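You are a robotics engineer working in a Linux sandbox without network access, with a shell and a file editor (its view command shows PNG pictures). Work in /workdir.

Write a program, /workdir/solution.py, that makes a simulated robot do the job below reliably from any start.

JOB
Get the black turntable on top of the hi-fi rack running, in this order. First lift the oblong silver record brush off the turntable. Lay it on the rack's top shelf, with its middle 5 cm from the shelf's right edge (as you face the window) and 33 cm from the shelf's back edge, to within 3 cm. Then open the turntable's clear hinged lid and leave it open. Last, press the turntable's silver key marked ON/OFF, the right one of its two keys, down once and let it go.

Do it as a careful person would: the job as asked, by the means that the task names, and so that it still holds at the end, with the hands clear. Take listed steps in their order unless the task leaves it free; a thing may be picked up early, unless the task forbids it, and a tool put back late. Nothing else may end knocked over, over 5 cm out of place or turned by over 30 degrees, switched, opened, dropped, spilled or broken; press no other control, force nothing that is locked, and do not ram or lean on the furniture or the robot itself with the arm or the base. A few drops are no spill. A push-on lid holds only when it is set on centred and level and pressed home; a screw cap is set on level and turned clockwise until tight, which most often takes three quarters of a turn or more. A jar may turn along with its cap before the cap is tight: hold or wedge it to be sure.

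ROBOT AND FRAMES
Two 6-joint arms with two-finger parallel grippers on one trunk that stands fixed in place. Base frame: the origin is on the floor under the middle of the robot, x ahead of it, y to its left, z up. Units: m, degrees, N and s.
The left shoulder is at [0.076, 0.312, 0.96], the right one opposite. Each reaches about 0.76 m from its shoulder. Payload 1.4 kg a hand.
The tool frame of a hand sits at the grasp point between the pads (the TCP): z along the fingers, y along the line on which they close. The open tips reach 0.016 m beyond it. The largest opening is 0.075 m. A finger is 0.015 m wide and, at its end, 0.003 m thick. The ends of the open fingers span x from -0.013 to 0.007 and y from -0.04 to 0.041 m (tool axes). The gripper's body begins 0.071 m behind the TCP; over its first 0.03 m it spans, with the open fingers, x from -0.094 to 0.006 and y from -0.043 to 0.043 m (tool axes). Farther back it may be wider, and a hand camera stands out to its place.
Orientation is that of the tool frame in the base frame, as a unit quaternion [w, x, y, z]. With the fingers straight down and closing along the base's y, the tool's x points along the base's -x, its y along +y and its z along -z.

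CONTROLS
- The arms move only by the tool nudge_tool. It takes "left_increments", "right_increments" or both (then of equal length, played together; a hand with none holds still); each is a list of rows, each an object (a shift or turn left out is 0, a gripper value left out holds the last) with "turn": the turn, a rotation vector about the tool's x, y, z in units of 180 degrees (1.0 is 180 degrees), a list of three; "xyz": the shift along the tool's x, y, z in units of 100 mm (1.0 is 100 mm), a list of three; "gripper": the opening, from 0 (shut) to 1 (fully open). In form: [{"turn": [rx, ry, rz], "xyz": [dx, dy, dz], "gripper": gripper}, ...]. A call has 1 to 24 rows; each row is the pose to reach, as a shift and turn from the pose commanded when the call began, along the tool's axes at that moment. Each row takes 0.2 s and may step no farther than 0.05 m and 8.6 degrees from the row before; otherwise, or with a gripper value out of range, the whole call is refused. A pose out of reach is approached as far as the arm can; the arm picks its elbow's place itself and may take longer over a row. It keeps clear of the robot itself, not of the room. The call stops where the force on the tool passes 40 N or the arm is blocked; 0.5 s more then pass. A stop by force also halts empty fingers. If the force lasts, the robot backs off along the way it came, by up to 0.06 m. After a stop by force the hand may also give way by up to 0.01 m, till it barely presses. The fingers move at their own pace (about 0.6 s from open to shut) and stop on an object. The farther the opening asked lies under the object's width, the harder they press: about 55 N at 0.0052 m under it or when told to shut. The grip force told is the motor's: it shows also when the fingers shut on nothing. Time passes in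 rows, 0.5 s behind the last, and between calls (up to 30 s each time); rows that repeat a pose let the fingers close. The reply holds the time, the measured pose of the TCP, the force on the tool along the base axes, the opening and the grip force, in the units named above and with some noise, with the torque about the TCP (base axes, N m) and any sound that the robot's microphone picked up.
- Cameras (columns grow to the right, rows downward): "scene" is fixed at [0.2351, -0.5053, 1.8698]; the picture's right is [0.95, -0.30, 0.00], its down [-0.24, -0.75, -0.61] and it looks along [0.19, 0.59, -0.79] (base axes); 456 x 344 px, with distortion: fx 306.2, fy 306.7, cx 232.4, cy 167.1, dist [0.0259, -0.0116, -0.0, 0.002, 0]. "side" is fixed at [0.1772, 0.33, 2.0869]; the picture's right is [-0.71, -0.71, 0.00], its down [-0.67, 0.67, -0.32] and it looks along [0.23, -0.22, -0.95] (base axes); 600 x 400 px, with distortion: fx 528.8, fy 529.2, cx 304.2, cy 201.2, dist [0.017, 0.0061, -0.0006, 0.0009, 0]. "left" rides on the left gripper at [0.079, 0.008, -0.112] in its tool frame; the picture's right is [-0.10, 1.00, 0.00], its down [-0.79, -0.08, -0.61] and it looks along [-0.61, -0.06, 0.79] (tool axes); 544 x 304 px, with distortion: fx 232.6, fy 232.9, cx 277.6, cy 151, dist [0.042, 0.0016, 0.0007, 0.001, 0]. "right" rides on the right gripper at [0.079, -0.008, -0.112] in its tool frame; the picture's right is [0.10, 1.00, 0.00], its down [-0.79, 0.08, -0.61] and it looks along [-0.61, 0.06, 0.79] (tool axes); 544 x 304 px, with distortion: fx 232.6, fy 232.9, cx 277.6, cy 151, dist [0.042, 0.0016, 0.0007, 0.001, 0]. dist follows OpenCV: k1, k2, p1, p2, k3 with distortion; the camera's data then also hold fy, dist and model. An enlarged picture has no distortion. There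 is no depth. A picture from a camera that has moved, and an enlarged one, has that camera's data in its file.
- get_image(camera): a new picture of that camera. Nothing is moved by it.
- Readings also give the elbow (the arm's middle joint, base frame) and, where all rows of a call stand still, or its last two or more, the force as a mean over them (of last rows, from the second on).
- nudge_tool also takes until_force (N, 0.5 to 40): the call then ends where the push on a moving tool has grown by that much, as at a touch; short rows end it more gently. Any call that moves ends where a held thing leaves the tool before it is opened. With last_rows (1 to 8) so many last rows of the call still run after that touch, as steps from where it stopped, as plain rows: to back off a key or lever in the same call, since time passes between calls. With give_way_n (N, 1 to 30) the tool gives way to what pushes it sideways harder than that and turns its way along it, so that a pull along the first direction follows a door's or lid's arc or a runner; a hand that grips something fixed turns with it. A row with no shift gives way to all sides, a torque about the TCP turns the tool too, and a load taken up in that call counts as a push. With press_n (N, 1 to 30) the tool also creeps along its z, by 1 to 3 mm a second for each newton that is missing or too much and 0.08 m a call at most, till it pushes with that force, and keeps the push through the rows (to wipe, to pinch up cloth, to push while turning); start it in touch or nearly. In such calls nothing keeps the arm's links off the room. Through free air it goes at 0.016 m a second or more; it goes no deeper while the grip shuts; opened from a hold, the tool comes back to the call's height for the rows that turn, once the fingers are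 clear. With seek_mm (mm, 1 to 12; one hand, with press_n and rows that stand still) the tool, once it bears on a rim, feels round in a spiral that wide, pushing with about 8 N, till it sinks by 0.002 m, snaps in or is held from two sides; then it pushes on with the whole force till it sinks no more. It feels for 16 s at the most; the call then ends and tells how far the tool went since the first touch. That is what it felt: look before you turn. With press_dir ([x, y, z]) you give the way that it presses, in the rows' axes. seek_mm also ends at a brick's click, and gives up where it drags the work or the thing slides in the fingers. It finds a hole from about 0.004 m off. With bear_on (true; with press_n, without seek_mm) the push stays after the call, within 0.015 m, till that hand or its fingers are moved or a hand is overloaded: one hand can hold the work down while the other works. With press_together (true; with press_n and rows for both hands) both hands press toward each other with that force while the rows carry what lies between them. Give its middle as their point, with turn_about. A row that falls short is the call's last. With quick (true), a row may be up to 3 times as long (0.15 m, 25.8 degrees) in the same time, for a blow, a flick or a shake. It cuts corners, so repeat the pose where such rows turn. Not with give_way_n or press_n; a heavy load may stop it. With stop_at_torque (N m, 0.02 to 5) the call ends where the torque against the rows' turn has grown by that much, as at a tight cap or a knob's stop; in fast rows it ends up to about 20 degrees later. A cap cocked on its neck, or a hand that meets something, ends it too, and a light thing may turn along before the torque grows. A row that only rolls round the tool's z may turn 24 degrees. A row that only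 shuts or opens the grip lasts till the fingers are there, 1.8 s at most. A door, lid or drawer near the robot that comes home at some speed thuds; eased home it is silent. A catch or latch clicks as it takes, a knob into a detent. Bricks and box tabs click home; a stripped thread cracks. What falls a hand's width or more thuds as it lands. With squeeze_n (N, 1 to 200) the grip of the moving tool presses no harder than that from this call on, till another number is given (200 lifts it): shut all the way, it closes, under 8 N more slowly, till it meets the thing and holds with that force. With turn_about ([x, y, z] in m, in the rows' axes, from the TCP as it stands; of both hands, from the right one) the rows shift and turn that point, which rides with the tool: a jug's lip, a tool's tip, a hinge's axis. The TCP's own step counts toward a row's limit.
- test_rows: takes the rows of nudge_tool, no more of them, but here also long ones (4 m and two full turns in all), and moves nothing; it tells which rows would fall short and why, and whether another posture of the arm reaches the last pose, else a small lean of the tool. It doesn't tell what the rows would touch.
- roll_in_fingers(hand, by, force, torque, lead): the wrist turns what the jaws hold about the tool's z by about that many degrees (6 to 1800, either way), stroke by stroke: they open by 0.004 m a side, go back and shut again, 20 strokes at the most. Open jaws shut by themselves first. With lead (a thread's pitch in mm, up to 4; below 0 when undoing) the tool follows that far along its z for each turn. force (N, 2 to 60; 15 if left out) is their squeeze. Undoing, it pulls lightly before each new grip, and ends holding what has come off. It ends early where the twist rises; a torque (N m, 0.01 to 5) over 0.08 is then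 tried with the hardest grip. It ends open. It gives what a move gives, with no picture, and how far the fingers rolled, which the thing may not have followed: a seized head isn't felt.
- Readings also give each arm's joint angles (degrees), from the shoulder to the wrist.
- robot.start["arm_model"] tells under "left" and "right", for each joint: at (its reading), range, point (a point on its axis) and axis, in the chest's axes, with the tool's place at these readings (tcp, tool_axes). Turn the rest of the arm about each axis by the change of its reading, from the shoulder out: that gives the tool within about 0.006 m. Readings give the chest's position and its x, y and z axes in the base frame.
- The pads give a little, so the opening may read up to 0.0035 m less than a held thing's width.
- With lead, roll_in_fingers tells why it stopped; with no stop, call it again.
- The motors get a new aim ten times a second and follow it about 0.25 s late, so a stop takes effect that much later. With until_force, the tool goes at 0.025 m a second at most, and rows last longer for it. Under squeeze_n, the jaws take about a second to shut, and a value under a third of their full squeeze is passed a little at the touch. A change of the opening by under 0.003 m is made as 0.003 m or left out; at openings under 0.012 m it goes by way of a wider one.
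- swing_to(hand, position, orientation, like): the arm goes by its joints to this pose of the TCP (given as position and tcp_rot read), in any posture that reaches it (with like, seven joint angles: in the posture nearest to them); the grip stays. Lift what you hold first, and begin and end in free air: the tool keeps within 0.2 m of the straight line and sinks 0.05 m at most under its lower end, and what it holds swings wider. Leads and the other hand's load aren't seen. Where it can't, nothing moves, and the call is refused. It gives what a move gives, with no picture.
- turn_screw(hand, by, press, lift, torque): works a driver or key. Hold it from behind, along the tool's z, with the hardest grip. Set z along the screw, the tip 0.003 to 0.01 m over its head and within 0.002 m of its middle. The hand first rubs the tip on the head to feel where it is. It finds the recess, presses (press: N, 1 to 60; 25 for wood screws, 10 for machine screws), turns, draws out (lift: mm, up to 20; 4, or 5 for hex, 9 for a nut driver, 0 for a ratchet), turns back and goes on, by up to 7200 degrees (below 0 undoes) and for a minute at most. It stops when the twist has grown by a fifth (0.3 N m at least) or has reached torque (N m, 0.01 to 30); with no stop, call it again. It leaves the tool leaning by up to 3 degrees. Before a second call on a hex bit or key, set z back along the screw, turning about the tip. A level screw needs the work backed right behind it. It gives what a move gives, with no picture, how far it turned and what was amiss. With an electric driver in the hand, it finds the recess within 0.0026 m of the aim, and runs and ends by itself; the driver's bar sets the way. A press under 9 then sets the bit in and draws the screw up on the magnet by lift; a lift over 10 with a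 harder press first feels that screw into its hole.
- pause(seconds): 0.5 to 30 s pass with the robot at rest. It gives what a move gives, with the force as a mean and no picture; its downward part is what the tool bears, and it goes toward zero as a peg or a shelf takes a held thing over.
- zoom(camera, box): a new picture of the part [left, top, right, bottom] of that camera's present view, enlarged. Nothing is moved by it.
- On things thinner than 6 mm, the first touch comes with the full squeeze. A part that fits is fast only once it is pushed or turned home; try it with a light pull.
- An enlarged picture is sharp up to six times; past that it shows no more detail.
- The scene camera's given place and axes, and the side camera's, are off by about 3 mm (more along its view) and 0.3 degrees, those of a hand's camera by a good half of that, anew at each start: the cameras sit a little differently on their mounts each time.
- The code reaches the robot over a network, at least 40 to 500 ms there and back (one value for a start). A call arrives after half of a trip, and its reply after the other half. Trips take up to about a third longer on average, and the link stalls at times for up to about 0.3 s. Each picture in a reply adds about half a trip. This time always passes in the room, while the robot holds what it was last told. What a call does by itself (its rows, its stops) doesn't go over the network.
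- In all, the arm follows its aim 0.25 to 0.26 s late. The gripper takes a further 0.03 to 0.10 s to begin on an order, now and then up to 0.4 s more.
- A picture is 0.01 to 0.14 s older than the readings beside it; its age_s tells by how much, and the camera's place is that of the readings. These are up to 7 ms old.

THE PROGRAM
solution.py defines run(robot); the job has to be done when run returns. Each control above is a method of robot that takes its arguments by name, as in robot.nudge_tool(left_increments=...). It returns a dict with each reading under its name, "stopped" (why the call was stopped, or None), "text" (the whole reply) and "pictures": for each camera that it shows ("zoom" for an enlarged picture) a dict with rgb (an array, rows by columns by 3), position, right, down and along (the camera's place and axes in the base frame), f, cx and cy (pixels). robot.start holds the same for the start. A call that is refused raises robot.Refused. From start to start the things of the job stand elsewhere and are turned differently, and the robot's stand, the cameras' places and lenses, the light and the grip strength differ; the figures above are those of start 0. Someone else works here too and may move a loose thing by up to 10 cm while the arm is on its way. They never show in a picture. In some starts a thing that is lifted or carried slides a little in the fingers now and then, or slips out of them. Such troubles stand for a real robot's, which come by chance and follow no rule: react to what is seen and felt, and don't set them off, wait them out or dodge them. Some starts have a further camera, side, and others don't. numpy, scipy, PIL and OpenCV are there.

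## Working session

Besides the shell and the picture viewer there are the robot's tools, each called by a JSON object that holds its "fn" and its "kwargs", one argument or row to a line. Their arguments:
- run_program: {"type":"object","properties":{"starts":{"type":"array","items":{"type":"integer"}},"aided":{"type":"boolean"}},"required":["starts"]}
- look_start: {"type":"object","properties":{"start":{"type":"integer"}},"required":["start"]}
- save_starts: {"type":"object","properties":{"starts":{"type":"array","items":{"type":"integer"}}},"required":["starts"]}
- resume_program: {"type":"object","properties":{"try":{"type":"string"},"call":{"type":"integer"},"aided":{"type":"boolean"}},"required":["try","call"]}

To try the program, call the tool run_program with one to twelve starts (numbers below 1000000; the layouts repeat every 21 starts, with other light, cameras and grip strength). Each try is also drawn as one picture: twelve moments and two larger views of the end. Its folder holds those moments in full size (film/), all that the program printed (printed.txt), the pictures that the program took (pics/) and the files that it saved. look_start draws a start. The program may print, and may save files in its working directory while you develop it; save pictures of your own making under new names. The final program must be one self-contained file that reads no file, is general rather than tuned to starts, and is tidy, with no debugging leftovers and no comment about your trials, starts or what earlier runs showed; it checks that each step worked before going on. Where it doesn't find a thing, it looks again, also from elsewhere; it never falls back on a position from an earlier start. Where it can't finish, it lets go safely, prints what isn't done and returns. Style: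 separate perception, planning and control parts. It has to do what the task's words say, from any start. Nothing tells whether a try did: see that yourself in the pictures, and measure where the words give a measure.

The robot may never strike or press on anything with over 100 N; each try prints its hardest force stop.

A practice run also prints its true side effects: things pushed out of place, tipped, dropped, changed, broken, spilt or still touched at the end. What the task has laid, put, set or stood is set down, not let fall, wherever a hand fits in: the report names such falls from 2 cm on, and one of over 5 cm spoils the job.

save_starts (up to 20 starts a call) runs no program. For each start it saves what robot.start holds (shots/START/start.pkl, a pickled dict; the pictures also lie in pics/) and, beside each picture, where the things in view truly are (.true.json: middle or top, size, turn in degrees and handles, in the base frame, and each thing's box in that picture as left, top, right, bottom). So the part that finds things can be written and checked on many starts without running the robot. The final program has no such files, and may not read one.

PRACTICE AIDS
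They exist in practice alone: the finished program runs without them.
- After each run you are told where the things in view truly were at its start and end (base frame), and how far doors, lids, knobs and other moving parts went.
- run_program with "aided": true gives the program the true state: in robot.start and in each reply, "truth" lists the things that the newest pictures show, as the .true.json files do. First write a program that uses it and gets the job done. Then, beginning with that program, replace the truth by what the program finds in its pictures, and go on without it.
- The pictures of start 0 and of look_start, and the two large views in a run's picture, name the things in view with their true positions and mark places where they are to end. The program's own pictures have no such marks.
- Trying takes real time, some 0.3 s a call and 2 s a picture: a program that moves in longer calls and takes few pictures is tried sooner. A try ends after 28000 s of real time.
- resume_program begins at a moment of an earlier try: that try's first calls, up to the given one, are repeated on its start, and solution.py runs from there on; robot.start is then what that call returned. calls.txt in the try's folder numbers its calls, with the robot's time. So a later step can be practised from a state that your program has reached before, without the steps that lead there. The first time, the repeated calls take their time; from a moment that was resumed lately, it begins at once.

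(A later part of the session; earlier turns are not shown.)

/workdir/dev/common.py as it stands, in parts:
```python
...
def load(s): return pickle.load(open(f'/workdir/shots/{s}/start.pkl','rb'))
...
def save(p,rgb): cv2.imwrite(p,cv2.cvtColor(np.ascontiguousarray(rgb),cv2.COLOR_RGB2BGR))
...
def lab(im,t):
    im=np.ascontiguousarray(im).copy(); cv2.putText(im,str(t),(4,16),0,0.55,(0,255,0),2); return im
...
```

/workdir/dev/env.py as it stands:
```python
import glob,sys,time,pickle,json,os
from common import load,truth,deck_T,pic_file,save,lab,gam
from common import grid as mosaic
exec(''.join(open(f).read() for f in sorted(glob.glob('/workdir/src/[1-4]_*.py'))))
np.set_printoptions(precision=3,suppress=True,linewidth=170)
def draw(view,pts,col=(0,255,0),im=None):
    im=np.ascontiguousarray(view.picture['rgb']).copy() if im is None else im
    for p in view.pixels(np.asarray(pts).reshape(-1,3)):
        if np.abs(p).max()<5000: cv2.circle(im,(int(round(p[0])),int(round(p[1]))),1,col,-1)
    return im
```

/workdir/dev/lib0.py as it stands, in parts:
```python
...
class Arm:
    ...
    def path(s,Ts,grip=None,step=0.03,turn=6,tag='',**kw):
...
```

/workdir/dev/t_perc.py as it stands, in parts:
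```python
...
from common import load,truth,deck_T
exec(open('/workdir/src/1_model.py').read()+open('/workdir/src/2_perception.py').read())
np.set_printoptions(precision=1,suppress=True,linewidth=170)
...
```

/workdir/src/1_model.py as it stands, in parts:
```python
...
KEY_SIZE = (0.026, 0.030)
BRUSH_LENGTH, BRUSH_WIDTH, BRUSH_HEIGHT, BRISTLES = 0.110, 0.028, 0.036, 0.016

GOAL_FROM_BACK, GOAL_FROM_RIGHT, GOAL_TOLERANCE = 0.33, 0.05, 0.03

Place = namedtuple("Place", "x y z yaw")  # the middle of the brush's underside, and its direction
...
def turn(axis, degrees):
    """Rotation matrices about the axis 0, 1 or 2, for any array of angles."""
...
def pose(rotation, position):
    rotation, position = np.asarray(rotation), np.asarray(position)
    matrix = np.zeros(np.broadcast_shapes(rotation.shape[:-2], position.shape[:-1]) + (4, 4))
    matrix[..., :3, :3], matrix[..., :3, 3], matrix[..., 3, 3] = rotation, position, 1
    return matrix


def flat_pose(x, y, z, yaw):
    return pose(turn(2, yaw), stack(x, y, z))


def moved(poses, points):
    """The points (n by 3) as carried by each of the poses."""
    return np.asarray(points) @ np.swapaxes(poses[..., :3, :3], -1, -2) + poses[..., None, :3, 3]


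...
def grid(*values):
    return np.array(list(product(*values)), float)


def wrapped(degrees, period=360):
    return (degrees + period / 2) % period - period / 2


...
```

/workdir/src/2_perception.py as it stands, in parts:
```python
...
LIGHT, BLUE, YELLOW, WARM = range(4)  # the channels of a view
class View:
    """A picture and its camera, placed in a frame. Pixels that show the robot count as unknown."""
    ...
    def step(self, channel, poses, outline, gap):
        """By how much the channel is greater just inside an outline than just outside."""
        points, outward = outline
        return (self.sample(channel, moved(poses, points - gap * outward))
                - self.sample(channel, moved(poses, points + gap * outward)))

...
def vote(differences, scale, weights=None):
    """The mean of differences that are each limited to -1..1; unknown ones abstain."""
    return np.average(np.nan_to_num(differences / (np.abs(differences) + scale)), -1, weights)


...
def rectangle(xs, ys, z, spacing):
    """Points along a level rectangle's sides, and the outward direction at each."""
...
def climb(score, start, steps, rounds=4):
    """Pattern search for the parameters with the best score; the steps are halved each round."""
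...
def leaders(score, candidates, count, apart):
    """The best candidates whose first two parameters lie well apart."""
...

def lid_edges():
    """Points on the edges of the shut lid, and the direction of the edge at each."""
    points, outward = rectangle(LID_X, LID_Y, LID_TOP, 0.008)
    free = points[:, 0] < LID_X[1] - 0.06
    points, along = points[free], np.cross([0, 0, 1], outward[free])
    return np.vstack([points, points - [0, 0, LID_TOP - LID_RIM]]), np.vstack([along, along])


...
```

```bash
cd /workdir && python dev/sum.py '015*' | cut -c1-900; head -12 runs/015_start29/trace.txt | cut -c1-150; ls runs/015_start29/pics/*.png | head -12
```

```text
== 015_start1
   c6 see[-43 -212 1044]0 q0.73 b[-43 -213 1062][0 0] c7 see[-45 -213 1044]0 q0.76 b[-43 -213 1062][0 0] T(l p47 a0.032 h0.024 y0 >-0.115,-0.350,0.886,15) c11 see[-41 -218 1044]8 q0.44 b[-43 -213 1062][0 0] c33 see[-110 -347 886]15 q0.82 b[-111 -346 904][15 0] lid(18p 18.0 q5.1 t18.1) lid(15p 61.5 q4.7 t61.0) lid(5p 73.0 q5.1 t73.1) key1.26 key1.29 click T T END deck error [-2 2] -0.12 goal [-115 -345]  | b[-111 -346 904][15 0] lid 73.1
== 015_start16
   c6 see[-123 -105 1044]2 q0.58 b[-126 -102 1062][0 0] c7 see[-125 -105 1044]2 q0.60 b[-126 -102 1062][0 0] T(r p47 a0.01 h0.024 y17 >-0.112,-0.347,0.886,25) c11 see[-121 -105 1044]0 q0.44 b[-126 -102 1062][0 0] c32 see[-106 -337 886]26 q0.74 b[-107 -335 904][26 0] lid(17p 16.0 q2.7 t17.0) lid(15p 60.5 q3.5 t61.2) lid(7p 75.0 q3.9 t74.9) key1.23 key1.23 click T T END deck error [0 5] -0.00 goal [-112 -342]  | b[-107 -335 904][26 0] lid 74.9
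== 015_start23
   c6 see[-11 -122 1044]0 q0.74 b[-12 -123 1062][0 0] c7 see[-11 -120 1044]0 q0.75 b[-12 -123 1062][0 0] T(l p47 a0.02 h0.024 y-7 >-0.13,-0.21,1.044,0) c11 see[107 -85 1044]-90 q0.26 b[-12 -123 1062][0 0] c32 see[-131 -204 1044]-0 q0.74 b[-128 -206 1062][-1 0] T(r p51 a0.02 h0.024 y7 >-0.114,-0.348,0.886,25) c35 see[-14 -259 1044]-0 q0.40 b[-128 -206 1062][-1 0] c56 see[-107 -329 886]26 q0.49 b[-106 -332 904][23 0] lid(18p 19.5 q3.2 t18.7) lid(14p 60.5 q3.3 t60.5) lid(5p 73.0 q3.6 t72.8) key1.29 key1.28 click T T END deck error [-2 2] -0.25 goal [-114 -343]  | b[-106 -332 904][23 0] lid 72.8
== 015_start29
   c6 see[-116 -96 1044]0 q0.64 b[-114 -96 1062][0 0] c7 see[-221 -112 886]0 q0.66 b[-114 -96 1062][0 0] T(r p47 a0.032 h0.024 y16 >-0.113,-0.348,0.886,20) c11 see[-208 -112 886]0 q0.79 b[-114 -96 1062][0 0] T(l p51 a0.032 h0.024 y0 >-0.113,-0.348,0.886,10) c16 see[-207 -112 886]-0 q0.71 b[-114 -96 1062][0 0] c22 see[-211 -111 886]0 q0.68 b[-114 -96 1062][0 0] T(r p55 a0.032 h0.024 y16 >-0.113,-0.348,0.886,25) c26 see[-211 -111 886]-0 q0.76 b[-114 -96 1062][0 0] c33 see[-208 -112 886]0 q0.67 b[-114 -96 1062][0 0] T(l p51 a0.032 h0.024 y0 >-0.113,-0.348,0.886,10) c36 see[-208 -112 886]0 q0.73 b[-114 -96 1062][0 0] c42 see[-208 -112 886]0 q0.67 b[-114 -96 1062][0 0] T(l p51 a0.032 h0.024 y0 >-0.113,-0.348,0.886,10) c45 see[-208 -113 886]3 q0.67 b[-114 -96 1062][0 0] c51 see[-237 -111 886]0 q0.60 b[-114 -96 1062][0 0] T(r p51 a0.01 h0.024 y16 >-0.113,-0.348,0.886,25) c55 see[-211 -110 886]-
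== 015_start4
   c6 see[-110 -215 1044]2 q0.61 b[-109 -214 1062][0 0] c7 see[-110 -215 1044]2 q0.64 b[-109 -214 1062][0 0] T(r p51 a0.02 h0.024 y9 >-0.114,-0.349,0.886,25) c10 see[-109 -213 1044]-0 q0.41 b[-109 -214 1062][0 0] c31 see[-111 -349 886]24 q0.81 b[-110 -348 904][26 0] lid(19p 19.0 q3.1 t18.4) lid(15p 60.5 q2.8 t61.0) lid(6p 74.5 q3.1 t74.2) key1.21 key1.25 click T T END deck error [-1 -1] 0.12 goal [-114 -344]  | b[-110 -348 904][26 0] lid 74.2
== 015_start6
   c6 see[-78 -145 1044]0 q0.72 b[-77 -143 1062][0 0] c7 see[-75 -145 1044]-0 q0.75 b[-77 -143 1062][0 0] T(l p43 a0.01 h0.024 y-0 >-0.13,-0.21,1.044,0) c11 see[-75 -145 1044]0 q0.48 b[-77 -143 1062][0 0] c32 see[-132 -211 1044]-0 q0.58 b[-130 -209 1062][-2 0] T(r p51 a0.02 h0.024 y-0 >-0.117,-0.349,0.886,25) c35 see[-128 -209 1044]-3 q0.33 b[-130 -209 1062][-2 0] c57 see[-113 -344 886]26 q0.81 b[-113 -341 904][25 0] lid(18p 18.0 q5.3 t18.6) lid(15p 62.0 q5.7 t61.6) lid(4p 71.5 q6.1 t71.3) key1.20 key1.23 click T T END deck error [-0 5] 0.00 goal [-117 -344]  | b[-113 -341 904][25 0] lid 71.3
== 015_start7
   c6 see[-62 -196 1044]-2 q0.66 b[-64 -196 1062][0 0] c7 see[-64 -196 1044]-1 q0.67 b[-64 -196 1062][0 0] T(r p55 a0.032 h0.024 y15 >-0.111,-0.352,0.886,25) c10 see[-62 -195 1044]-4 q0.48 b[-64 -196 1062][0 0] c14 see[-62 -196 1044]0 q0.66 b[-64 -196 1062][0 0] T(r p59 a0.032 h0.024 y8 >-0.111,-0.352,0.886,25) c17 see[-63 -195 1044]-4 q0.51 b[-64 -196 1062][0 0] c38 see[-109 -356 886]27 q0.80 b[-111 -355 904][28 0] lid(18p 22.0 q5.1 t21.1) lid(14p 62.0 q5.2 t61.5) lid(4p 70.5 q5.1 t70.8) key1.19 key1.15 click T T END deck error [3 -6] -0.13 goal [-111 -347]  | b[-111 -355 904][28 0] lid 70.8
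== 015_start9
   c6 see[-34 -110 1044]0 q0.63 b[-34 -110 1062][0 0] c7 see[-32 -112 1044]-1 q0.68 b[-34 -110 1062][0 0] T(l p47 a0.01 h0.024 y-1 >-0.13,-0.21,1.044,0) c11 see[-30 -112 1044]1 q0.38 b[-34 -110 1062][0 0] c32 see[-123 -206 1044]2 q0.53 b[-125 -205 1062][0 0] T(r p47 a0.02 h0.024 y9 >-0.111,-0.348,0.886,25) c35 see[-81 -160 1044]1 q0.60 b[-81 -160 1062][0 0] T(r p55 a0.032 h0.024 y25 >-0.111,-0.348,0.886,25) c38 see[-78 -161 1044]0 q0.44 b[-81 -160 1062][0 0] c59 see[-107 -347 886]26 q0.79 b[-109 -344 904][25 0] lid(18p 19.5 q3.5 t19.2) lid(14p 60.0 q3.3 t59.8) lid(5p 71.5 q3.7 t71.4) key1.23 key1.22 click T T END deck error [-4 2] 0.13 goal [-111 -343]  | b[-109 -344 904][25 0] lid 71.5
  0   0.0 NO SIDE
  1   0.0   SEE find_deck (array([  0.709,  -0.134, -45.375]), 1.4220239)  | b[-114 -96 1062][0 0] lid -0.0
  2   3.4 l move [-584 27 1038] p30 lag [0 2 0] F [0 -0 -0] [0 0 0] op75  | b[-114 -96 1062][0 0] lid -0.0  
  3   6.7 r move [-82 -577 1035] p30 lag [-1 -0 -3] F [-1 0 2] [1 -1 0] op75  | b[-114 -96 1062][0 0] lid -0.0  
  5   6.7   SEE find_shelf (0.21699999999999997, -0.39300000000000007, 1.0777725466092611)  | b[-114 -96 1062][0 0] lid -0.0
  6   6.7   SEE brush [-116 -96 1044] 0 q0.64  | b[-114 -96 1062][0 0] lid -0.0
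  6   6.7   SEE brush [-237 -376 886] -45 q0.32  | b[-114 -96 1062][0 0] lid -0.0
  6   6.7   SEE brush [-230 -111 886] 2 q0.69  | b[-114 -96 1062][0 0] lid -0.0
  7   6.7   SEE brush [-221 -112 886] 0 q0.66  | b[-114 -96 1062][0 0] lid -0.0
  7   6.7 PLAN Transfer(side='right', grip=Grip(pitch=47.0, along=0.032, height=0.024), take=Place(x=-0.221, y=-0.112, z=0.886, yaw=16.0), put=Place(x
  9  19.2 r move [-253 -122 946] p47 lag [-1 -0 -4] F [-1 -0 1] [1 1 -0] op52  | b[-114 -96 1062][0 0] lid -0.0  
 11  19.2   SEE brush [-208 -112 886] 0 q0.79  | b[-114 -96 1062][0 0] lid -0.0
runs/015_start29/pics/000_left.png
runs/015_start29/pics/000_right.png
runs/015_start29/pics/000_scene.png
runs/015_start29/pics/000_side.png
runs/015_start29/pics/001_scene.png
runs/015_start29/pics/005_zoom.png
runs/015_start29/pics/006_zoom.png
runs/015_start29/pics/007_zoom.png
runs/015_start29/pics/008_zoom.png
runs/015_start29/pics/012_right.png
runs/015_start29/pics/013_zoom.png
runs/015_start29/pics/019_left.png
```

```bash
cd /workdir && python - <<'E'
import sys; sys.path.insert(0,'dev')
from env import *
L=pickle.load(open('runs/015_start29/log.pkl','rb'))
ims=[]
for name,n,a,r,t in L[:7]:
    v=a[0]
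    v=v[0] if isinstance(v,list) else v
    if not ims or v[1] is not last: ims.append(lab(cv2.resize(v[1]['rgb'],None,fx=1.4,fy=1.4),'%s c%d'%(name,n)))
    last=v[1]
save('v/show.png',mosaic(ims,2))
E
```

```text
(no output)
```

View /workdir/v/show.png

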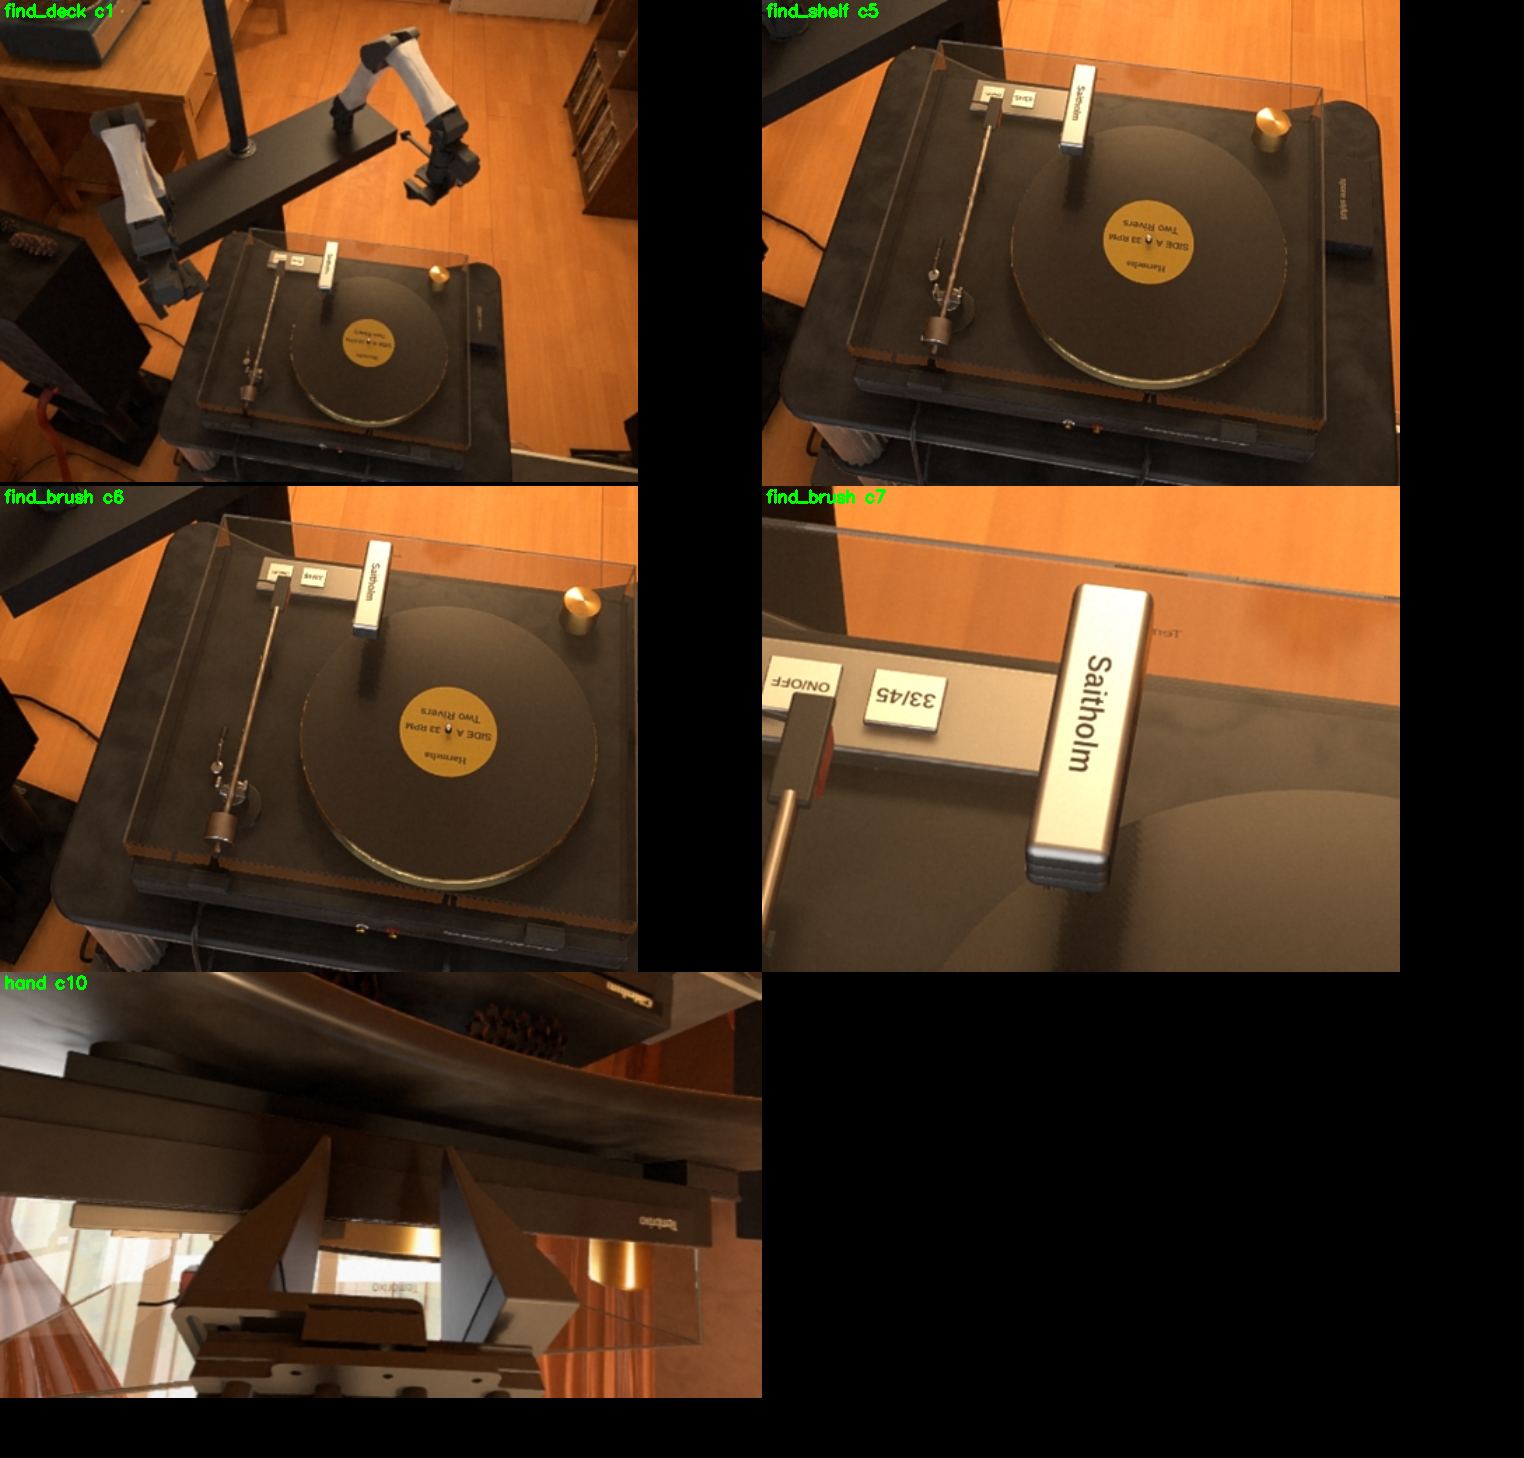

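```bash
cd /workdir
sed -n '/PLAN Transfer/,/PLAN Stroke/p' runs/015_start7/trace.txt | cut -c1-130 | grep -v PLAN; grep -h "take_b" runs/01[345]*/trace.txt | grep -v " 9[0-9][0-9]\] p" | cut -c1-110
cat > dev/hands.py <<'E'
# hands.py RUNGLOB.. : mosaic of the hand views at hover (open hand)
from env import *
ims=[]
for d in sorted(sum([glob.glob('/workdir/runs/'+g) for g in sys.argv[1:]],[])):
    if not os.path.exists(d+'/log.pkl') or 'start29' in d: continue
    L=pickle.load(open(d+'/log.pkl','rb'))
    for name,n,a,r,t in L:
        if name=='hand' and a[2]>0.045:
            im=a[0][1]['rgb']; 
            ims.append(lab(im[:200,130:420],'%s c%d'%(os.path.basename(d)[4:],n)))
save('/workdir/v/show.png',mosaic(ims,5))
E
cd dev; python hands.py '01[345]*'
```

```text
  8  18.0 r move [-98 -205 1113] p61 lag [-3 -1 5] F [2 1 -1] [1 2 2] op75  | b[-64 -196 1062][0 0] lid -0.0  
 10  18.0   SEE brush [-62 -195 1044] -4 q0.48  | b[-64 -196 1062][0 0] lid -0.0
 11  21.6 r take_b [-96 -203 1080] p57 lag [-1 1 12] F [1 0 -2] [2 2 3] op75  | b[-64 -196 1062][0 0] lid -0.0  
 12  23.4 r move [-93 -204 1097] p60 lag [2 1 -11] F [-2 -1 2] [9 7 5] op75  | b[-64 -196 1062][0 0] lid -0.0  
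 13  28.5 r move [-322 -549 1039] p31 lag [3 0 1] F [-0 0 -0] [2 2 3] op75  | b[-64 -196 1062][0 0] lid -0.0  
 14  28.5   SEE brush [-62 -196 1044] 0 q0.66  | b[-64 -196 1062][0 0] lid -0.0
 15  35.0 r move [-98 -203 1109] p61 lag [-4 -2 1] F [2 1 -1] [-9 -6 -5] op75  | b[-64 -196 1062][0 0] lid -0.0  
 17  35.0   SEE brush [-63 -195 1044] -4 q0.51  | b[-64 -196 1062][0 0] lid -0.0
 18  38.4 r take_b [-94 -199 1065] p59 lag [-0 2 -3] F [-1 -0 0] [6 5 2] op75  | b[-64 -196 1062][0 0] lid -0.0  
 19  42.0 r set_fi [-93 -199 1064] p59 lag [0 2 -4] F [-1 -0 1] [2 4 1] op28  | b[-63 -197 1062][12 3] lid -0.0  
 21  44.2 r move [-95 -202 1105] p61 lag [-2 -1 -3] F [0 -0 0] [-3 -3 -2] op28  | b[-64 -200 1105][12 3] lid -0.0  
 23  50.7 r move [-143 -365 952] p59 lag [-3 1 2] F [3 1 -2] [1 2 2] op28  | b[-115 -355 956][28 2] lid -0.0  
 25  53.0 r set_do [-142 -364 943] p59 lag [-2 1 1] F [2 1 -1] [-0 -0 2] op28  | b[-114 -355 947][28 2] lid -0.0  
 26  54.3 r set_do [-142 -365 938] p59 lag [-2 1 2] F [2 1 -2] [0 -0 3] op28  | b[-114 -356 941][28 2] lid -0.0  
 27  55.7 r set_do [-142 -365 931] p59 lag [-2 0 1] F [2 1 -1] [-1 2 2] op28  | b[-114 -356 935][28 2] lid -0.0  
 28  57.1 r set_do [-142 -365 925] p59 lag [-2 0 1] F [2 1 -2] [1 0 1] op28  | b[-114 -356 929][28 2] lid -0.0  
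 29  58.4 r set_do [-142 -365 920] p59 lag [-2 1 2] F [3 1 -2] [-1 1 2] op28  | b[-114 -356 923][28 2] lid -0.0  
 30  59.8 r set_do [-142 -365 914] p59 lag [-2 1 2] F [2 1 -2] [0 1 2] op28  | b[-114 -356 917][28 2] lid -0.0  
 31  61.2 r set_do [-142 -365 908] p59 lag [-2 1 2] F [2 1 -2] [0 0 3] op28  | b[-114 -356 911][28 2] lid -0.0  
 32  62.6 r set_do [-142 -365 901] p59 lag [-2 1 1] F [3 1 -2] [-1 -0 1] op28  | b[-114 -356 905][28 2] lid -0.0  
 33  64.0 r set_do [-139 -364 901] p60 lag [1 2 7] F [3 2 -3] [-1 1 3] op28  | b[-111 -355 905][28 2] lid -0.0  
 34  65.2 r relax [-139 -363 901] p60 lag [-0 1 0] F [0 -0 0] [0 0 -2] op28  | b[-111 -355 905][28 2] lid -0.0  
 35  66.7 r set_fi [-139 -363 901] p60 lag [-0 1 0] F [0 -0 0] [1 -0 0] op52  | b[-111 -355 904][28 0] lid -0.0  
 36  68.5 r move [-142 -365 942] p58 lag [-2 0 -8] F [-2 -1 2] [0 1 -4] op52  | b[-111 -355 904][28 0] lid -0.0  
 37  72.4 r move [-325 -547 1035] p30 lag [0 2 -3] F [-1 -0 2] [-0 1 -3] op52  | b[-111 -355 904][28 0] lid -0.0  
 38  72.4   SEE brush [-109 -356 886] 27 q0.80  | b[-111 -355 904][28 0] lid -0.0
 18  31.1 l take_b [-135 -199 1067] p47 lag [2 -1 -1] F [-1 0 1] [5 -4 5] op75  | b[-105 -196 1062][0 0] lid -
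 18  23.4 l take_b [-33 -121 1075] p48 lag [-0 0 7] F [1 -0 -1] [4 -3 5] op75  | b[-12 -123 1062][0 0] lid -0.
 44  57.3 r take_b [-143 -206 1072] p51 lag [-1 -0 4] F [1 0 -1] [4 5 4] op75  | b[-124 -202 1062][0 0] lid -0
 17  22.1 r take_b [-153 -265 1073] p43 lag [-1 -0 5] F [1 0 -1] [3 2 1] op75  | b[-131 -264 1062][0 0] lid -0
 18  24.8 l take_b [-113 -168 1065] p46 lag [-0 0 -3] F [-0 -0 1] [5 -3 3] op75  | b[-82 -169 1062][0 0] lid -
 18  23.9 r take_b [-124 -102 1072] p51 lag [-1 -2 4] F [1 0 -1] [-8 -5 -5] op75  | b[-114 -96 1062][0 0] lid 
 12  25.7 l take_b [-76 -213 1065] p46 lag [1 0 -3] F [-0 -0 1] [5 -4 4] op75  | b[-43 -213 1062][0 0] lid -0.
 12  20.8 r take_b [-134 -108 1073] p48 lag [0 0 5] F [0 1 -1] [5 4 3] op75  | b[-126 -102 1062][0 0] lid -0.0
 12  25.1 l take_b [-30 -119 1076] p48 lag [1 -1 8] F [1 -0 -1] [6 -3 4] op75  | b[-12 -123 1062][0 0] lid -0.
 36  68.5 r take_b [-151 -206 1061] p51 lag [-1 1 -7] F [-1 -0 1] [-2 0 -0] op75  | b[-128 -206 1062][-1 0] li
 11  21.5 r take_b [-131 -217 1072] p52 lag [-1 1 4] F [0 0 -1] [3 6 4] op75  | b[-109 -214 1062][0 0] lid -0.
 12  19.3 l take_b [-87 -146 1071] p43 lag [-1 -0 3] F [0 -0 -1] [4 -1 2] op75  | b[-77 -143 1062][0 0] lid -0
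 36  52.2 r take_b [-153 -211 1073] p52 lag [-1 -0 5] F [0 0 -1] [-4 -4 -4] op75  | b[-130 -209 1062][-2 0] li
 11  21.6 r take_b [-96 -203 1080] p57 lag [-1 1 12] F [1 0 -2] [2 2 3] op75  | b[-64 -196 1062][0 0] lid -0.0
 18  38.4 r take_b [-94 -199 1065] p59 lag [-0 2 -3] F [-1 -0 0] [6 5 2] op75  | b[-64 -196 1062][0 0] lid -0.
 12  26.7 l take_b [-44 -113 1073] p48 lag [-2 -1 5] F [1 -0 -1] [-8 2 -4] op75  | b[-34 -110 1062][0 0] lid -
 39  76.1 r take_b [-112 -174 1071] p55 lag [-2 0 3] F [0 0 -1] [-9 -10 -6] op75  | b[-81 -160 1062][0 0] lid 
```

View /workdir/v/show.png

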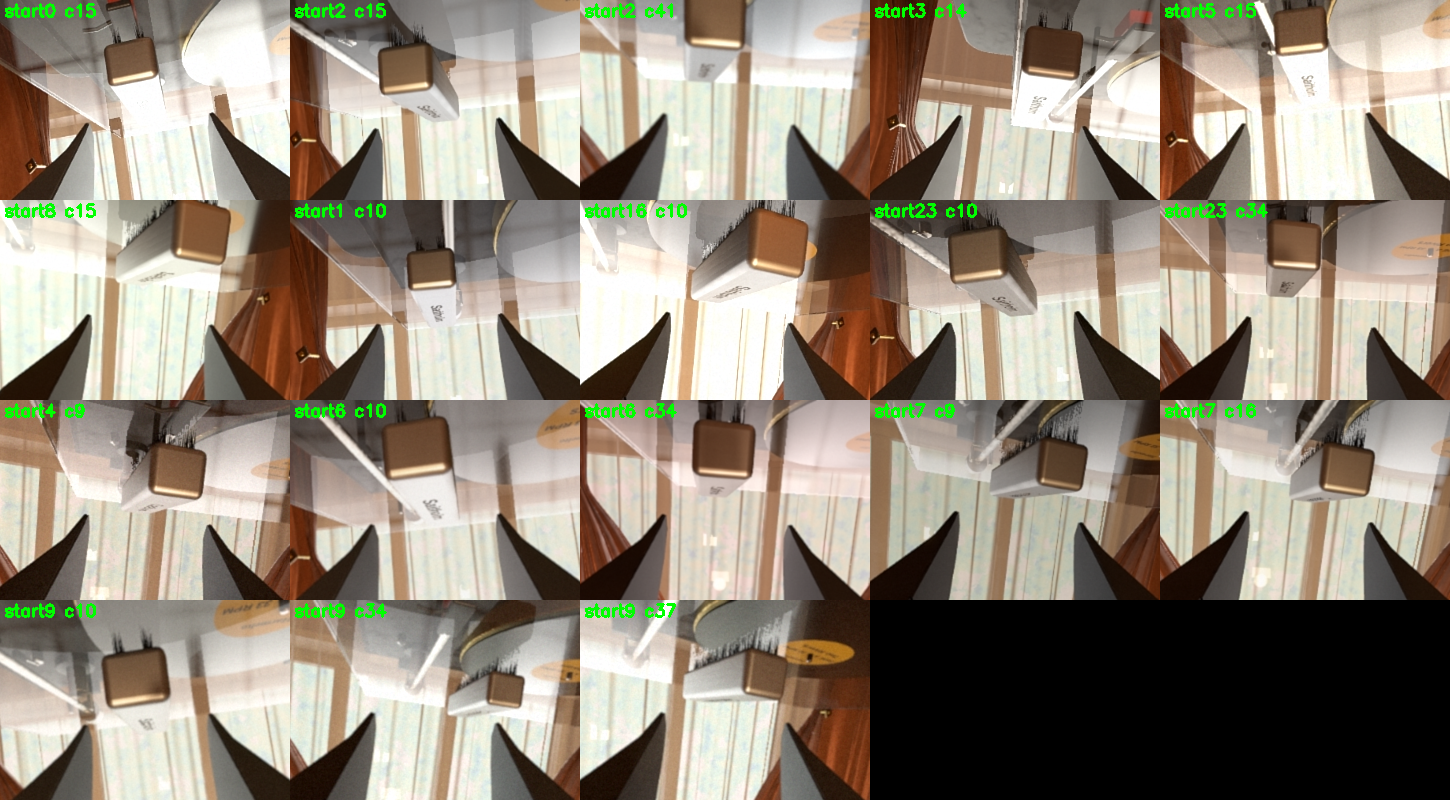

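```bash
cd /workdir && python - <<'E'
p='src/2_perception.py'; s=open(p).read()
s=s.replace('''def lid_edges():''','''def find_brush_end(view, place):
    """By how much the brush's near end lies off a place in a hand's camera, and its score: it mirrors the warm room."""
    half = np.array([-0.5, 0.5])
    outline = rectangle(half * END_HEIGHT, half * BRUSH_WIDTH, 0, 0.003)
    middle = moved(flat_pose(*place), [[-BRUSH_LENGTH / 2, 0, BRUSH_HEIGHT - END_HEIGHT / 2]])[0]

    def score(params, gap):
        poses = pose(turn(2, place.yaw) @ turn(0, params[:, 3]) @ turn(1, 90), middle + params[:, :3])
        edges = vote(view.step(WARM, poses, outline, gap), 0.2) + 0.3 * vote(np.abs(view.step(LIGHT, poses, outline, gap)), 0.2)
        return edges - ((params / [0.1, 0.15, 0.1, 60]) ** 2).sum(-1)

    candidates = grid(np.arange(-0.024, 0.025, 0.008), np.arange(-0.03, 0.031, 0.003), np.arange(-0.024, 0.025, 0.003), [0])
    found = [climb(lambda params: score(params, 0.0015), rough, (0.004, 0.002, 0.002, 4), 3)
             for rough in leaders(lambda params: score(params, 0.003), candidates, 3, 0.008)]
    params, quality = max(found, key=lambda result: result[1])
    return params[:3], quality


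def lid_edges():''')
open(p,'w').write(s)
p='src/1_model.py'; s=open(p).read()
s=s.replace('''BRUSH_LENGTH, BRUSH_WIDTH, BRUSH_HEIGHT, BRISTLES = 0.110, 0.028, 0.036, 0.016
''','''BRUSH_LENGTH, BRUSH_WIDTH, BRUSH_HEIGHT, BRISTLES = 0.110, 0.028, 0.036, 0.016
END_HEIGHT = 0.024  # of the brush's metal end face
''')
open(p,'w').write(s)
E
cat > dev/t_end.py <<'E'
from env import *
ims=[]; half=np.array([-0.5,0.5])
for d in sorted(sum([glob.glob('/workdir/runs/'+g) for g in sys.argv[2:]],[])):
    if not os.path.exists(d+'/log.pkl'): continue
    L=pickle.load(open(d+'/log.pkl','rb')); ref=None; k=0
    for name,n,a,r,t in L:
        if name!='hand' or a[2]<0.01: continue
        _,pic,frame,_=a[0]; T=a[1]; place=Place(*a[3]); hy=np.degrees(np.arctan2(-T[0,1],T[1,1]))
        if a[2]>0.045:
            k+=1
            if k>2 and 'start29' in d: continue
            ref=None; view=View(pic,frame); place=place._replace(yaw=hy+wrapped(place.yaw-hy,180)); kind='H'
        else:
            if ref is None: ref=(pic,place._replace(yaw=hy))
            view=View(dict(ref[0],rgb=pic['rgb']),frame); place=ref[1]; kind='g'
        t0=time.time(); sh,q=find_brush_end(view,place)
        print(os.path.basename(d)[4:],n,kind,(sh*1000).round().astype(int),'%.2f'%q,end='\n' if kind=='g' and pic is not ref[0] and t['brush'][2]<1.0 else ' | ')
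        if kind in sys.argv[1]:
            o=rectangle(half*END_HEIGHT,half*BRUSH_WIDTH,0,0.003)[0]
            m=moved(flat_pose(*place),[[-BRUSH_LENGTH/2,0,BRUSH_HEIGHT-END_HEIGHT/2]])[0]
            im=draw(view,moved(pose(turn(2,place.yaw)@turn(1,90),m+sh),o))
            ims.append(lab(im[:200,130:420],'%s c%d %.2f'%(os.path.basename(d)[4:],n,q)))
print(time.time()-t0)
save('/workdir/v/show.png',mosaic(ims,5))
E
cd dev; python t_end.py H '01[345]*'
```

```text
start0 15 H [10 -6  1] 0.85 | start0 20 g [ 6 -2  3] 0.80 | start0 22 g [ 7 -2  3] 0.82 | start0 24 g [10 -2  4] 0.80
start2 15 H [12 -7  9] 0.86 | start2 20 g [10 -6  6] 0.73 | start2 22 g [ 9 -5 10] 0.78 | start2 24 g [11 -6  9] 0.81 | start2 41 H [ 13 -17  -8] 0.55 | start2 46 g [14  4 -6] 0.76 | start2 48 g [13  3 -5] 0.77 | start2 50 g [13  4 -6] 0.83
start3 14 H [ 7 10  3] 0.96 | start3 19 g [8 2 3] 0.87 | start3 21 g [12  2  2] 0.90 | start3 23 g [7 2 3] 0.81
start5 15 H [ 3  2 -9] 0.87 | start5 20 g [10 -3 -8] 0.75 | start5 22 g [10 -2 -8] 0.78 | start5 25 g [10 -2 -9] 0.82
start8 15 H [16  8 -3] 0.77 | start8 20 g [14  6 -1] 0.83 | start8 22 g [16  6 -1] 0.85 | start8 25 g [14  6 -2] 0.82
start1 10 H [17 -1  1] 0.80 | start1 14 g [16  5  2] 0.81 | start1 16 g [17  4  2] 0.83 | start1 18 g [11  5  2] 0.76
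start16 10 H [7 2 0] 0.91 | start16 14 g [6 5 0] 0.86 | start16 16 g [14  7 -4] 0.91 | start16 19 g [4 4 1] 0.84
start23 10 H [ 5 -8  5] 0.75 | start23 14 g [ 4 -5  7] 0.70 | start23 16 g [ 7 -6  7] 0.73 | start23 18 g [ 5 -5  7] 0.77 | start23 34 H [ 29 -16 -11] 0.71 | start23 38 g [  6 -28  15] 0.51 | start23 40 g [ 7  1 -4] 0.55 | start23 42 g [23  7 -4] 0.65
start29 10 H [ -4  22 -17] 0.45 | start29 15 H [-16  12  -3] 0.52 | start4 9 H [12  5  6] 0.86 | start4 13 g [12  4  6] 0.79 | start4 15 g [10  3  6] 0.79 | start4 17 g [11  4  5] 0.77
start6 10 H [ 4 -4  0] 0.90 | start6 14 g [ 6 -3  1] 0.84 | start6 16 g [ 6 -3  1] 0.85 | start6 18 g [ 6 -3  1] 0.89 | start6 34 H [13 -6  3] 0.92 | start6 38 g [11  0  5] 0.80 | start6 40 g [12  0  5] 0.79 | start6 42 g [12  1  4] 0.75
start7 9 H [10  8  1] 0.93 | start7 16 H [8 8 2] 0.91 | start7 20 g [10  2  4] 0.84 | start7 22 g [10  2  4] 0.80 | start7 24 g [9 2 3] 0.83
start9 10 H [10 -2  5] 0.91 | start9 14 g [ 9 -2  5] 0.86 | start9 16 g [10 -2  5] 0.88 | start9 18 g [ 9 -3  5] 0.83 | start9 34 H [-18   1  13] 0.39 | start9 37 H [12  1  3] 0.79 | start9 41 g [7 6 3] 0.83 | start9 43 g [7 6 3] 0.82 | start9 46 g [4 4 3] 0.79
0.13118624687194824
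```

View /workdir/v/show.png

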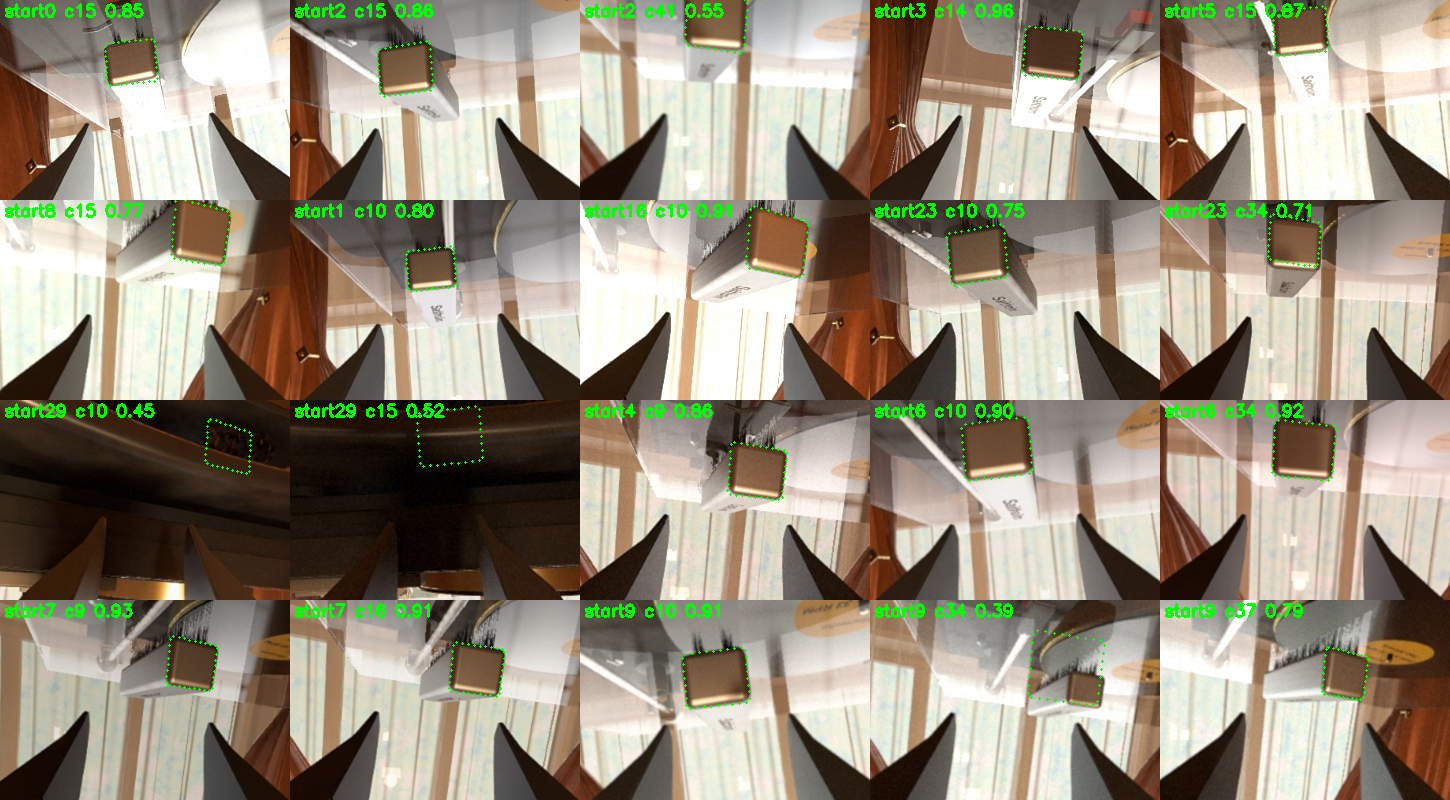

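```bash
cd /workdir && for r in 004 005 006; do echo == $r; ls runs/${r}_start0/pics/*left.png | xargs -n1 basename | tr '\n' ' '; grep -i -E "brush|lift" runs/${r}_start0/printed.txt | cut -c1-200 | head -14; done
```

```text
== 004
000_left.png 003_left.png 008_left.png 011_left.png == 005
000_left.png 005_left.png 010_left.png 013_left.png 016_left.png 021_left.png 026_left.png 031_left.png 034_left.png 037_left.png 042_left.png     look brush-tcp [166.  -8. -56.] 0.0 0
    hover brush-tcp [106.  -9. -57.] 0.0 0
    down brush-tcp [105.  -8.  -7.] 0.0 0
    grip brush-tcp [106.  -8.  -5.] 0.0 0
lift t 21.8 pos [0.4634, 0.1079, 1.1017] cmd-pos [ 1.6  0.1 -1.7] [0.2 0.3 0.2] F [-4.9, 3.8, -4.7] op 0.0 stop None [-0.0] {}
lift+ t 22.8 pos [0.464, 0.1081, 1.1003] cmd-pos [ 2.6 -0.  -2. ] [0.3 0.5 0.4] F [-3.7, 2.6, -2.2] op 0.0 stop None [-0.0] {}
    lift brush-tcp [107.  -9. -38.] 0.0 0
    over brush-tcp [143. 149. -34.] 0.0 0
    low brush-tcp [122. 149. 131.] 0.0 0
    touch brush-tcp [120. 151. 131.] 0.0 0
    open brush-tcp [120. 150. 129.] 0.0 0
    away brush-tcp [ 230. -156.  -37.] 0.0 0
== 006
000_left.png 010_left.png 017_left.png     look brush-tcp [ 70.  55. -59.] 5.0 0
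    down brush-tcp [25.  2. -8.] 5.0 0
    grip brush-tcp [27. -0. -6.] -5.0 5
lift t 15.4 pos [0.442, 0.1628, 1.0973] cmd-pos [ 2.  -0.8  2.7] [-0.2 -0.4  0.2] F [-4.2, 1.9, -4.0] op 0.027 stop None [-0.0] {}
    lift brush-tcp [ 25.   3. -34.] -4.0 3
    over brush-tcp [ 30.   5. -35.] -4.0 5
    low brush-tcp [ 26.   4. -36.] -4.0 4
    touch brush-tcp [ 29.   4. -32.] -3.0 0
    open brush-tcp [36. -1. -4.] -3.0 0
    away brush-tcp [ 157. -275. -197.] -9.0 0
```

{"fn": "save_starts", "kwargs": {
  "starts": [100,101,102,103,104,105,106,107,108,109,500000,500001,500002,500003,500004,900010,900011,900012,900013,900014]
}}

```text
shots/100: start.pkl, pics/000_scene.true.json, pics/000_right.true.json, pics/000_left.true.json, pics/000_side.true.json
shots/101: start.pkl, pics/000_scene.true.json, pics/000_right.true.json, pics/000_left.true.json, pics/000_side.true.json
shots/102: start.pkl, pics/000_scene.true.json, pics/000_right.true.json, pics/000_left.true.json, pics/000_side.true.json
shots/103: start.pkl, pics/000_scene.true.json, pics/000_right.true.json, pics/000_left.true.json, pics/000_side.true.json
shots/104: start.pkl, pics/000_scene.true.json, pics/000_right.true.json, pics/000_left.true.json, pics/000_side.true.json
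shots/105: start.pkl, pics/000_scene.true.json, pics/000_right.true.json, pics/000_left.true.json, pics/000_side.true.json
shots/106: start.pkl, pics/000_scene.true.json, pics/000_right.true.json, pics/000_left.true.json, pics/000_side.true.json
shots/107: start.pkl, pics/000_scene.true.json, pics/000_right.true.json, pics/000_left.true.json, pics/000_side.true.json
shots/108: start.pkl, pics/000_scene.true.json, pics/000_right.true.json, pics/000_left.true.json, pics/000_side.true.json
shots/109: start.pkl, pics/000_scene.true.json, pics/000_right.true.json, pics/000_left.true.json, pics/000_side.true.json
shots/500000: start.pkl, pics/000_scene.true.json, pics/000_right.true.json, pics/000_left.true.json, pics/000_side.true.json
shots/500001: start.pkl, pics/000_scene.true.json, pics/000_right.true.json, pics/000_left.true.json, pics/000_side.true.json
shots/500002: start.pkl, pics/000_scene.true.json, pics/000_right.true.json, pics/000_left.true.json, pics/000_side.true.json
shots/500003: start.pkl, pics/000_scene.true.json, pics/000_right.true.json, pics/000_left.true.json, pics/000_side.true.json
shots/500004: start.pkl, pics/000_scene.true.json, pics/000_right.true.json, pics/000_left.true.json, pics/000_side.true.json
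shots/900010: start.pkl, pics/000_scene.true.json, pics/000_right.true.json, pics/000_left.true.json, pics/000_side.true.json
shots/900011: start.pkl, pics/000_scene.true.json, pics/000_right.true.json, pics/000_left.true.json, pics/000_side.true.json
shots/900012: start.pkl, pics/000_scene.true.json, pics/000_right.true.json, pics/000_left.true.json, pics/000_side.true.json
shots/900013: start.pkl, pics/000_scene.true.json, pics/000_right.true.json, pics/000_left.true.json, pics/000_side.true.json
shots/900014: start.pkl, pics/000_scene.true.json, pics/000_right.true.json, pics/000_left.true.json, pics/000_side.true.json
```

```bash
cd /workdir && cat dev/common.py | head -60; cat dev/t_perc.py
```

```text
import pickle, json, glob, os, numpy as np, cv2
def load(s): return pickle.load(open(f'/workdir/shots/{s}/start.pkl','rb'))
def truth(s):
    T={}
    for f in sorted(glob.glob(f'/workdir/shots/{s}/pics/*.true.json')):
        for t in json.load(open(f))['things']:
            T.setdefault(t['name'],t)
    return T
def save(p,rgb): cv2.imwrite(p,cv2.cvtColor(np.ascontiguousarray(rgb),cv2.COLOR_RGB2BGR))
def grid(ims,n):
    h=max(i.shape[0] for i in ims); w=max(i.shape[1] for i in ims)
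    out=np.zeros((h*((len(ims)+n-1)//n),w*n,3),np.uint8)
    for k,i in enumerate(ims):
        if i.ndim==2: i=np.dstack([i]*3)
        out[k//n*h:k//n*h+i.shape[0],k%n*w:k%n*w+i.shape[1]]=i
    return out
def lab(im,t):
    im=np.ascontiguousarray(im).copy(); cv2.putText(im,str(t),(4,16),0,0.55,(0,255,0),2); return im
def pic_file(f):
    p=json.load(open(f[:-4]+'.json')); p={k:(np.array(v) if isinstance(v,list) else v) for k,v in p.items()}
    p['rgb']=cv2.imread(f)[:,:,::-1].copy(); return p
def deck_T(T):
    l=T['turntable lid']; a=np.array(l['axis']); a=a/np.linalg.norm(a); u=np.array([a[1],-a[0],0])
    M=np.eye(4); M[:3,0]=u; M[:3,1]=a; M[:2,3]=(np.array(l['pivot'])-0.182*u+0.05*a)[:2]; return M
def project(p,P):
    d=np.asarray(P)-p['position']; z=d@p['along']; x=d@p['right']/z; y=d@p['down']/z
    if 'dist' in p:
        k1,k2,p1,p2,k3=p['dist']; r=x*x+y*y; g=1+k1*r+k2*r*r+k3*r**3
        x,y=x*g+2*p1*x*y+p2*(r+2*x*x),y*g+p1*(r+2*y*y)+2*p2*x*y
    return np.stack([p['cx']+p['f']*x,p['cy']+p.get('fy',p['f'])*y],-1)
def rectify(p,M,z,u0,u1,v0,v1,res):
    U,V=np.meshgrid(np.arange(u1,u0,-res),np.arange(v1,v0,-res),indexing='ij')
    P=np.stack([U,V,np.full_like(U,z)],-1)@M[:3,:3].T+M[:3,3]
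    q=project(p,P).astype(np.float32)
    return cv2.remap(p['rgb'],q[...,0],q[...,1],cv2.INTER_LINEAR)
def ticks(im,u0,u1,v0,v1,res,step=0.05):
    im=im.copy()
    for u in np.arange(np.ceil(u0/step)*step,u1,step):
        r=int(round((u1-u)/res)); cv2.line(im,(0,r),(12,r),(0,255,0),1); cv2.putText(im,'%.0f'%(u*1000),(14,r+4),0,0.4,(0,255,0),1)
        for v in np.arange(np.ceil(v0/step)*step,v1,step): im[min(r,im.shape[0]-1),min(int(round((v1-v)/res)),im.shape[1]-1)]=(0,255,0)
    for v in np.arange(np.ceil(v0/step)*step,v1,step):
        c=int(round((v1-v)/res)); cv2.line(im,(c,0),(c,10),(0,255,0),1); cv2.putText(im,'%.0f'%(v*1000),(c-12,22),0,0.4,(0,255,0),1)
    return im
def gam(im,g=0.6): return (255*(im/255.)**g).astype(np.uint8)
import sys,time
from common import load,truth,deck_T
exec(open('/workdir/src/1_model.py').read()+open('/workdir/src/2_perception.py').read())
np.set_printoptions(precision=1,suppress=True,linewidth=170)
def balls(S,frame):
    b=[Kinematics(S,k).seen_from(frame).balls(np.array(S[k+'_joint angles'])[JOINTS],0.075) for k in SIDES]
    return np.vstack([x[0] for x in b]),np.r_[b[0][1],b[1][1]]
rows=[]
for s in range(int(sys.argv[1]),int(sys.argv[2])):
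    S=load(s); T=truth(s); M=deck_T(T); b=T['carbon record brush']; bc=moved(np.linalg.inv(M),[b['centre']])[0]
    out=''
    for c in('scene','side'):
        if c not in S['pictures']: continue
        t=time.time()
        v=View(S['pictures'][c],np.eye(4),balls(S,np.eye(4))); p,q=find_deck(v)
        F=flat_pose(p[0],p[1],0,p[2]); E=np.linalg.inv(M)@F
        v=View(S['pictures'][c],F,balls(S,F))
        bk,rt,sq=find_shelf([v])
        B,bq=find_brush([v],LID_X,LID_Y,LID_TOP)
        r=[E[0,3]*1e3,E[1,3]*1e3,np.degrees(np.arctan2(E[1,0],E[0,0])),q,(bk-SHELF_X[1])*1e3,(rt-SHELF_Y[0])*1e3,sq,(B.x-bc[0])*1e3,(B.y-bc[1])*1e3,B.yaw,bq]
        rows.append(r); out+=' | %5.1f %5.1f %5.1f q%.2f  sh %3.0f %3.0f q%.2f  br %4.0f %4.0f %4.0f q%.2f'%tuple(r)
    print('%3d'%s,out,'%.1fs'%(time.time()-t))
rows=np.array(rows); print(rows.mean(0),rows.std(0))
```

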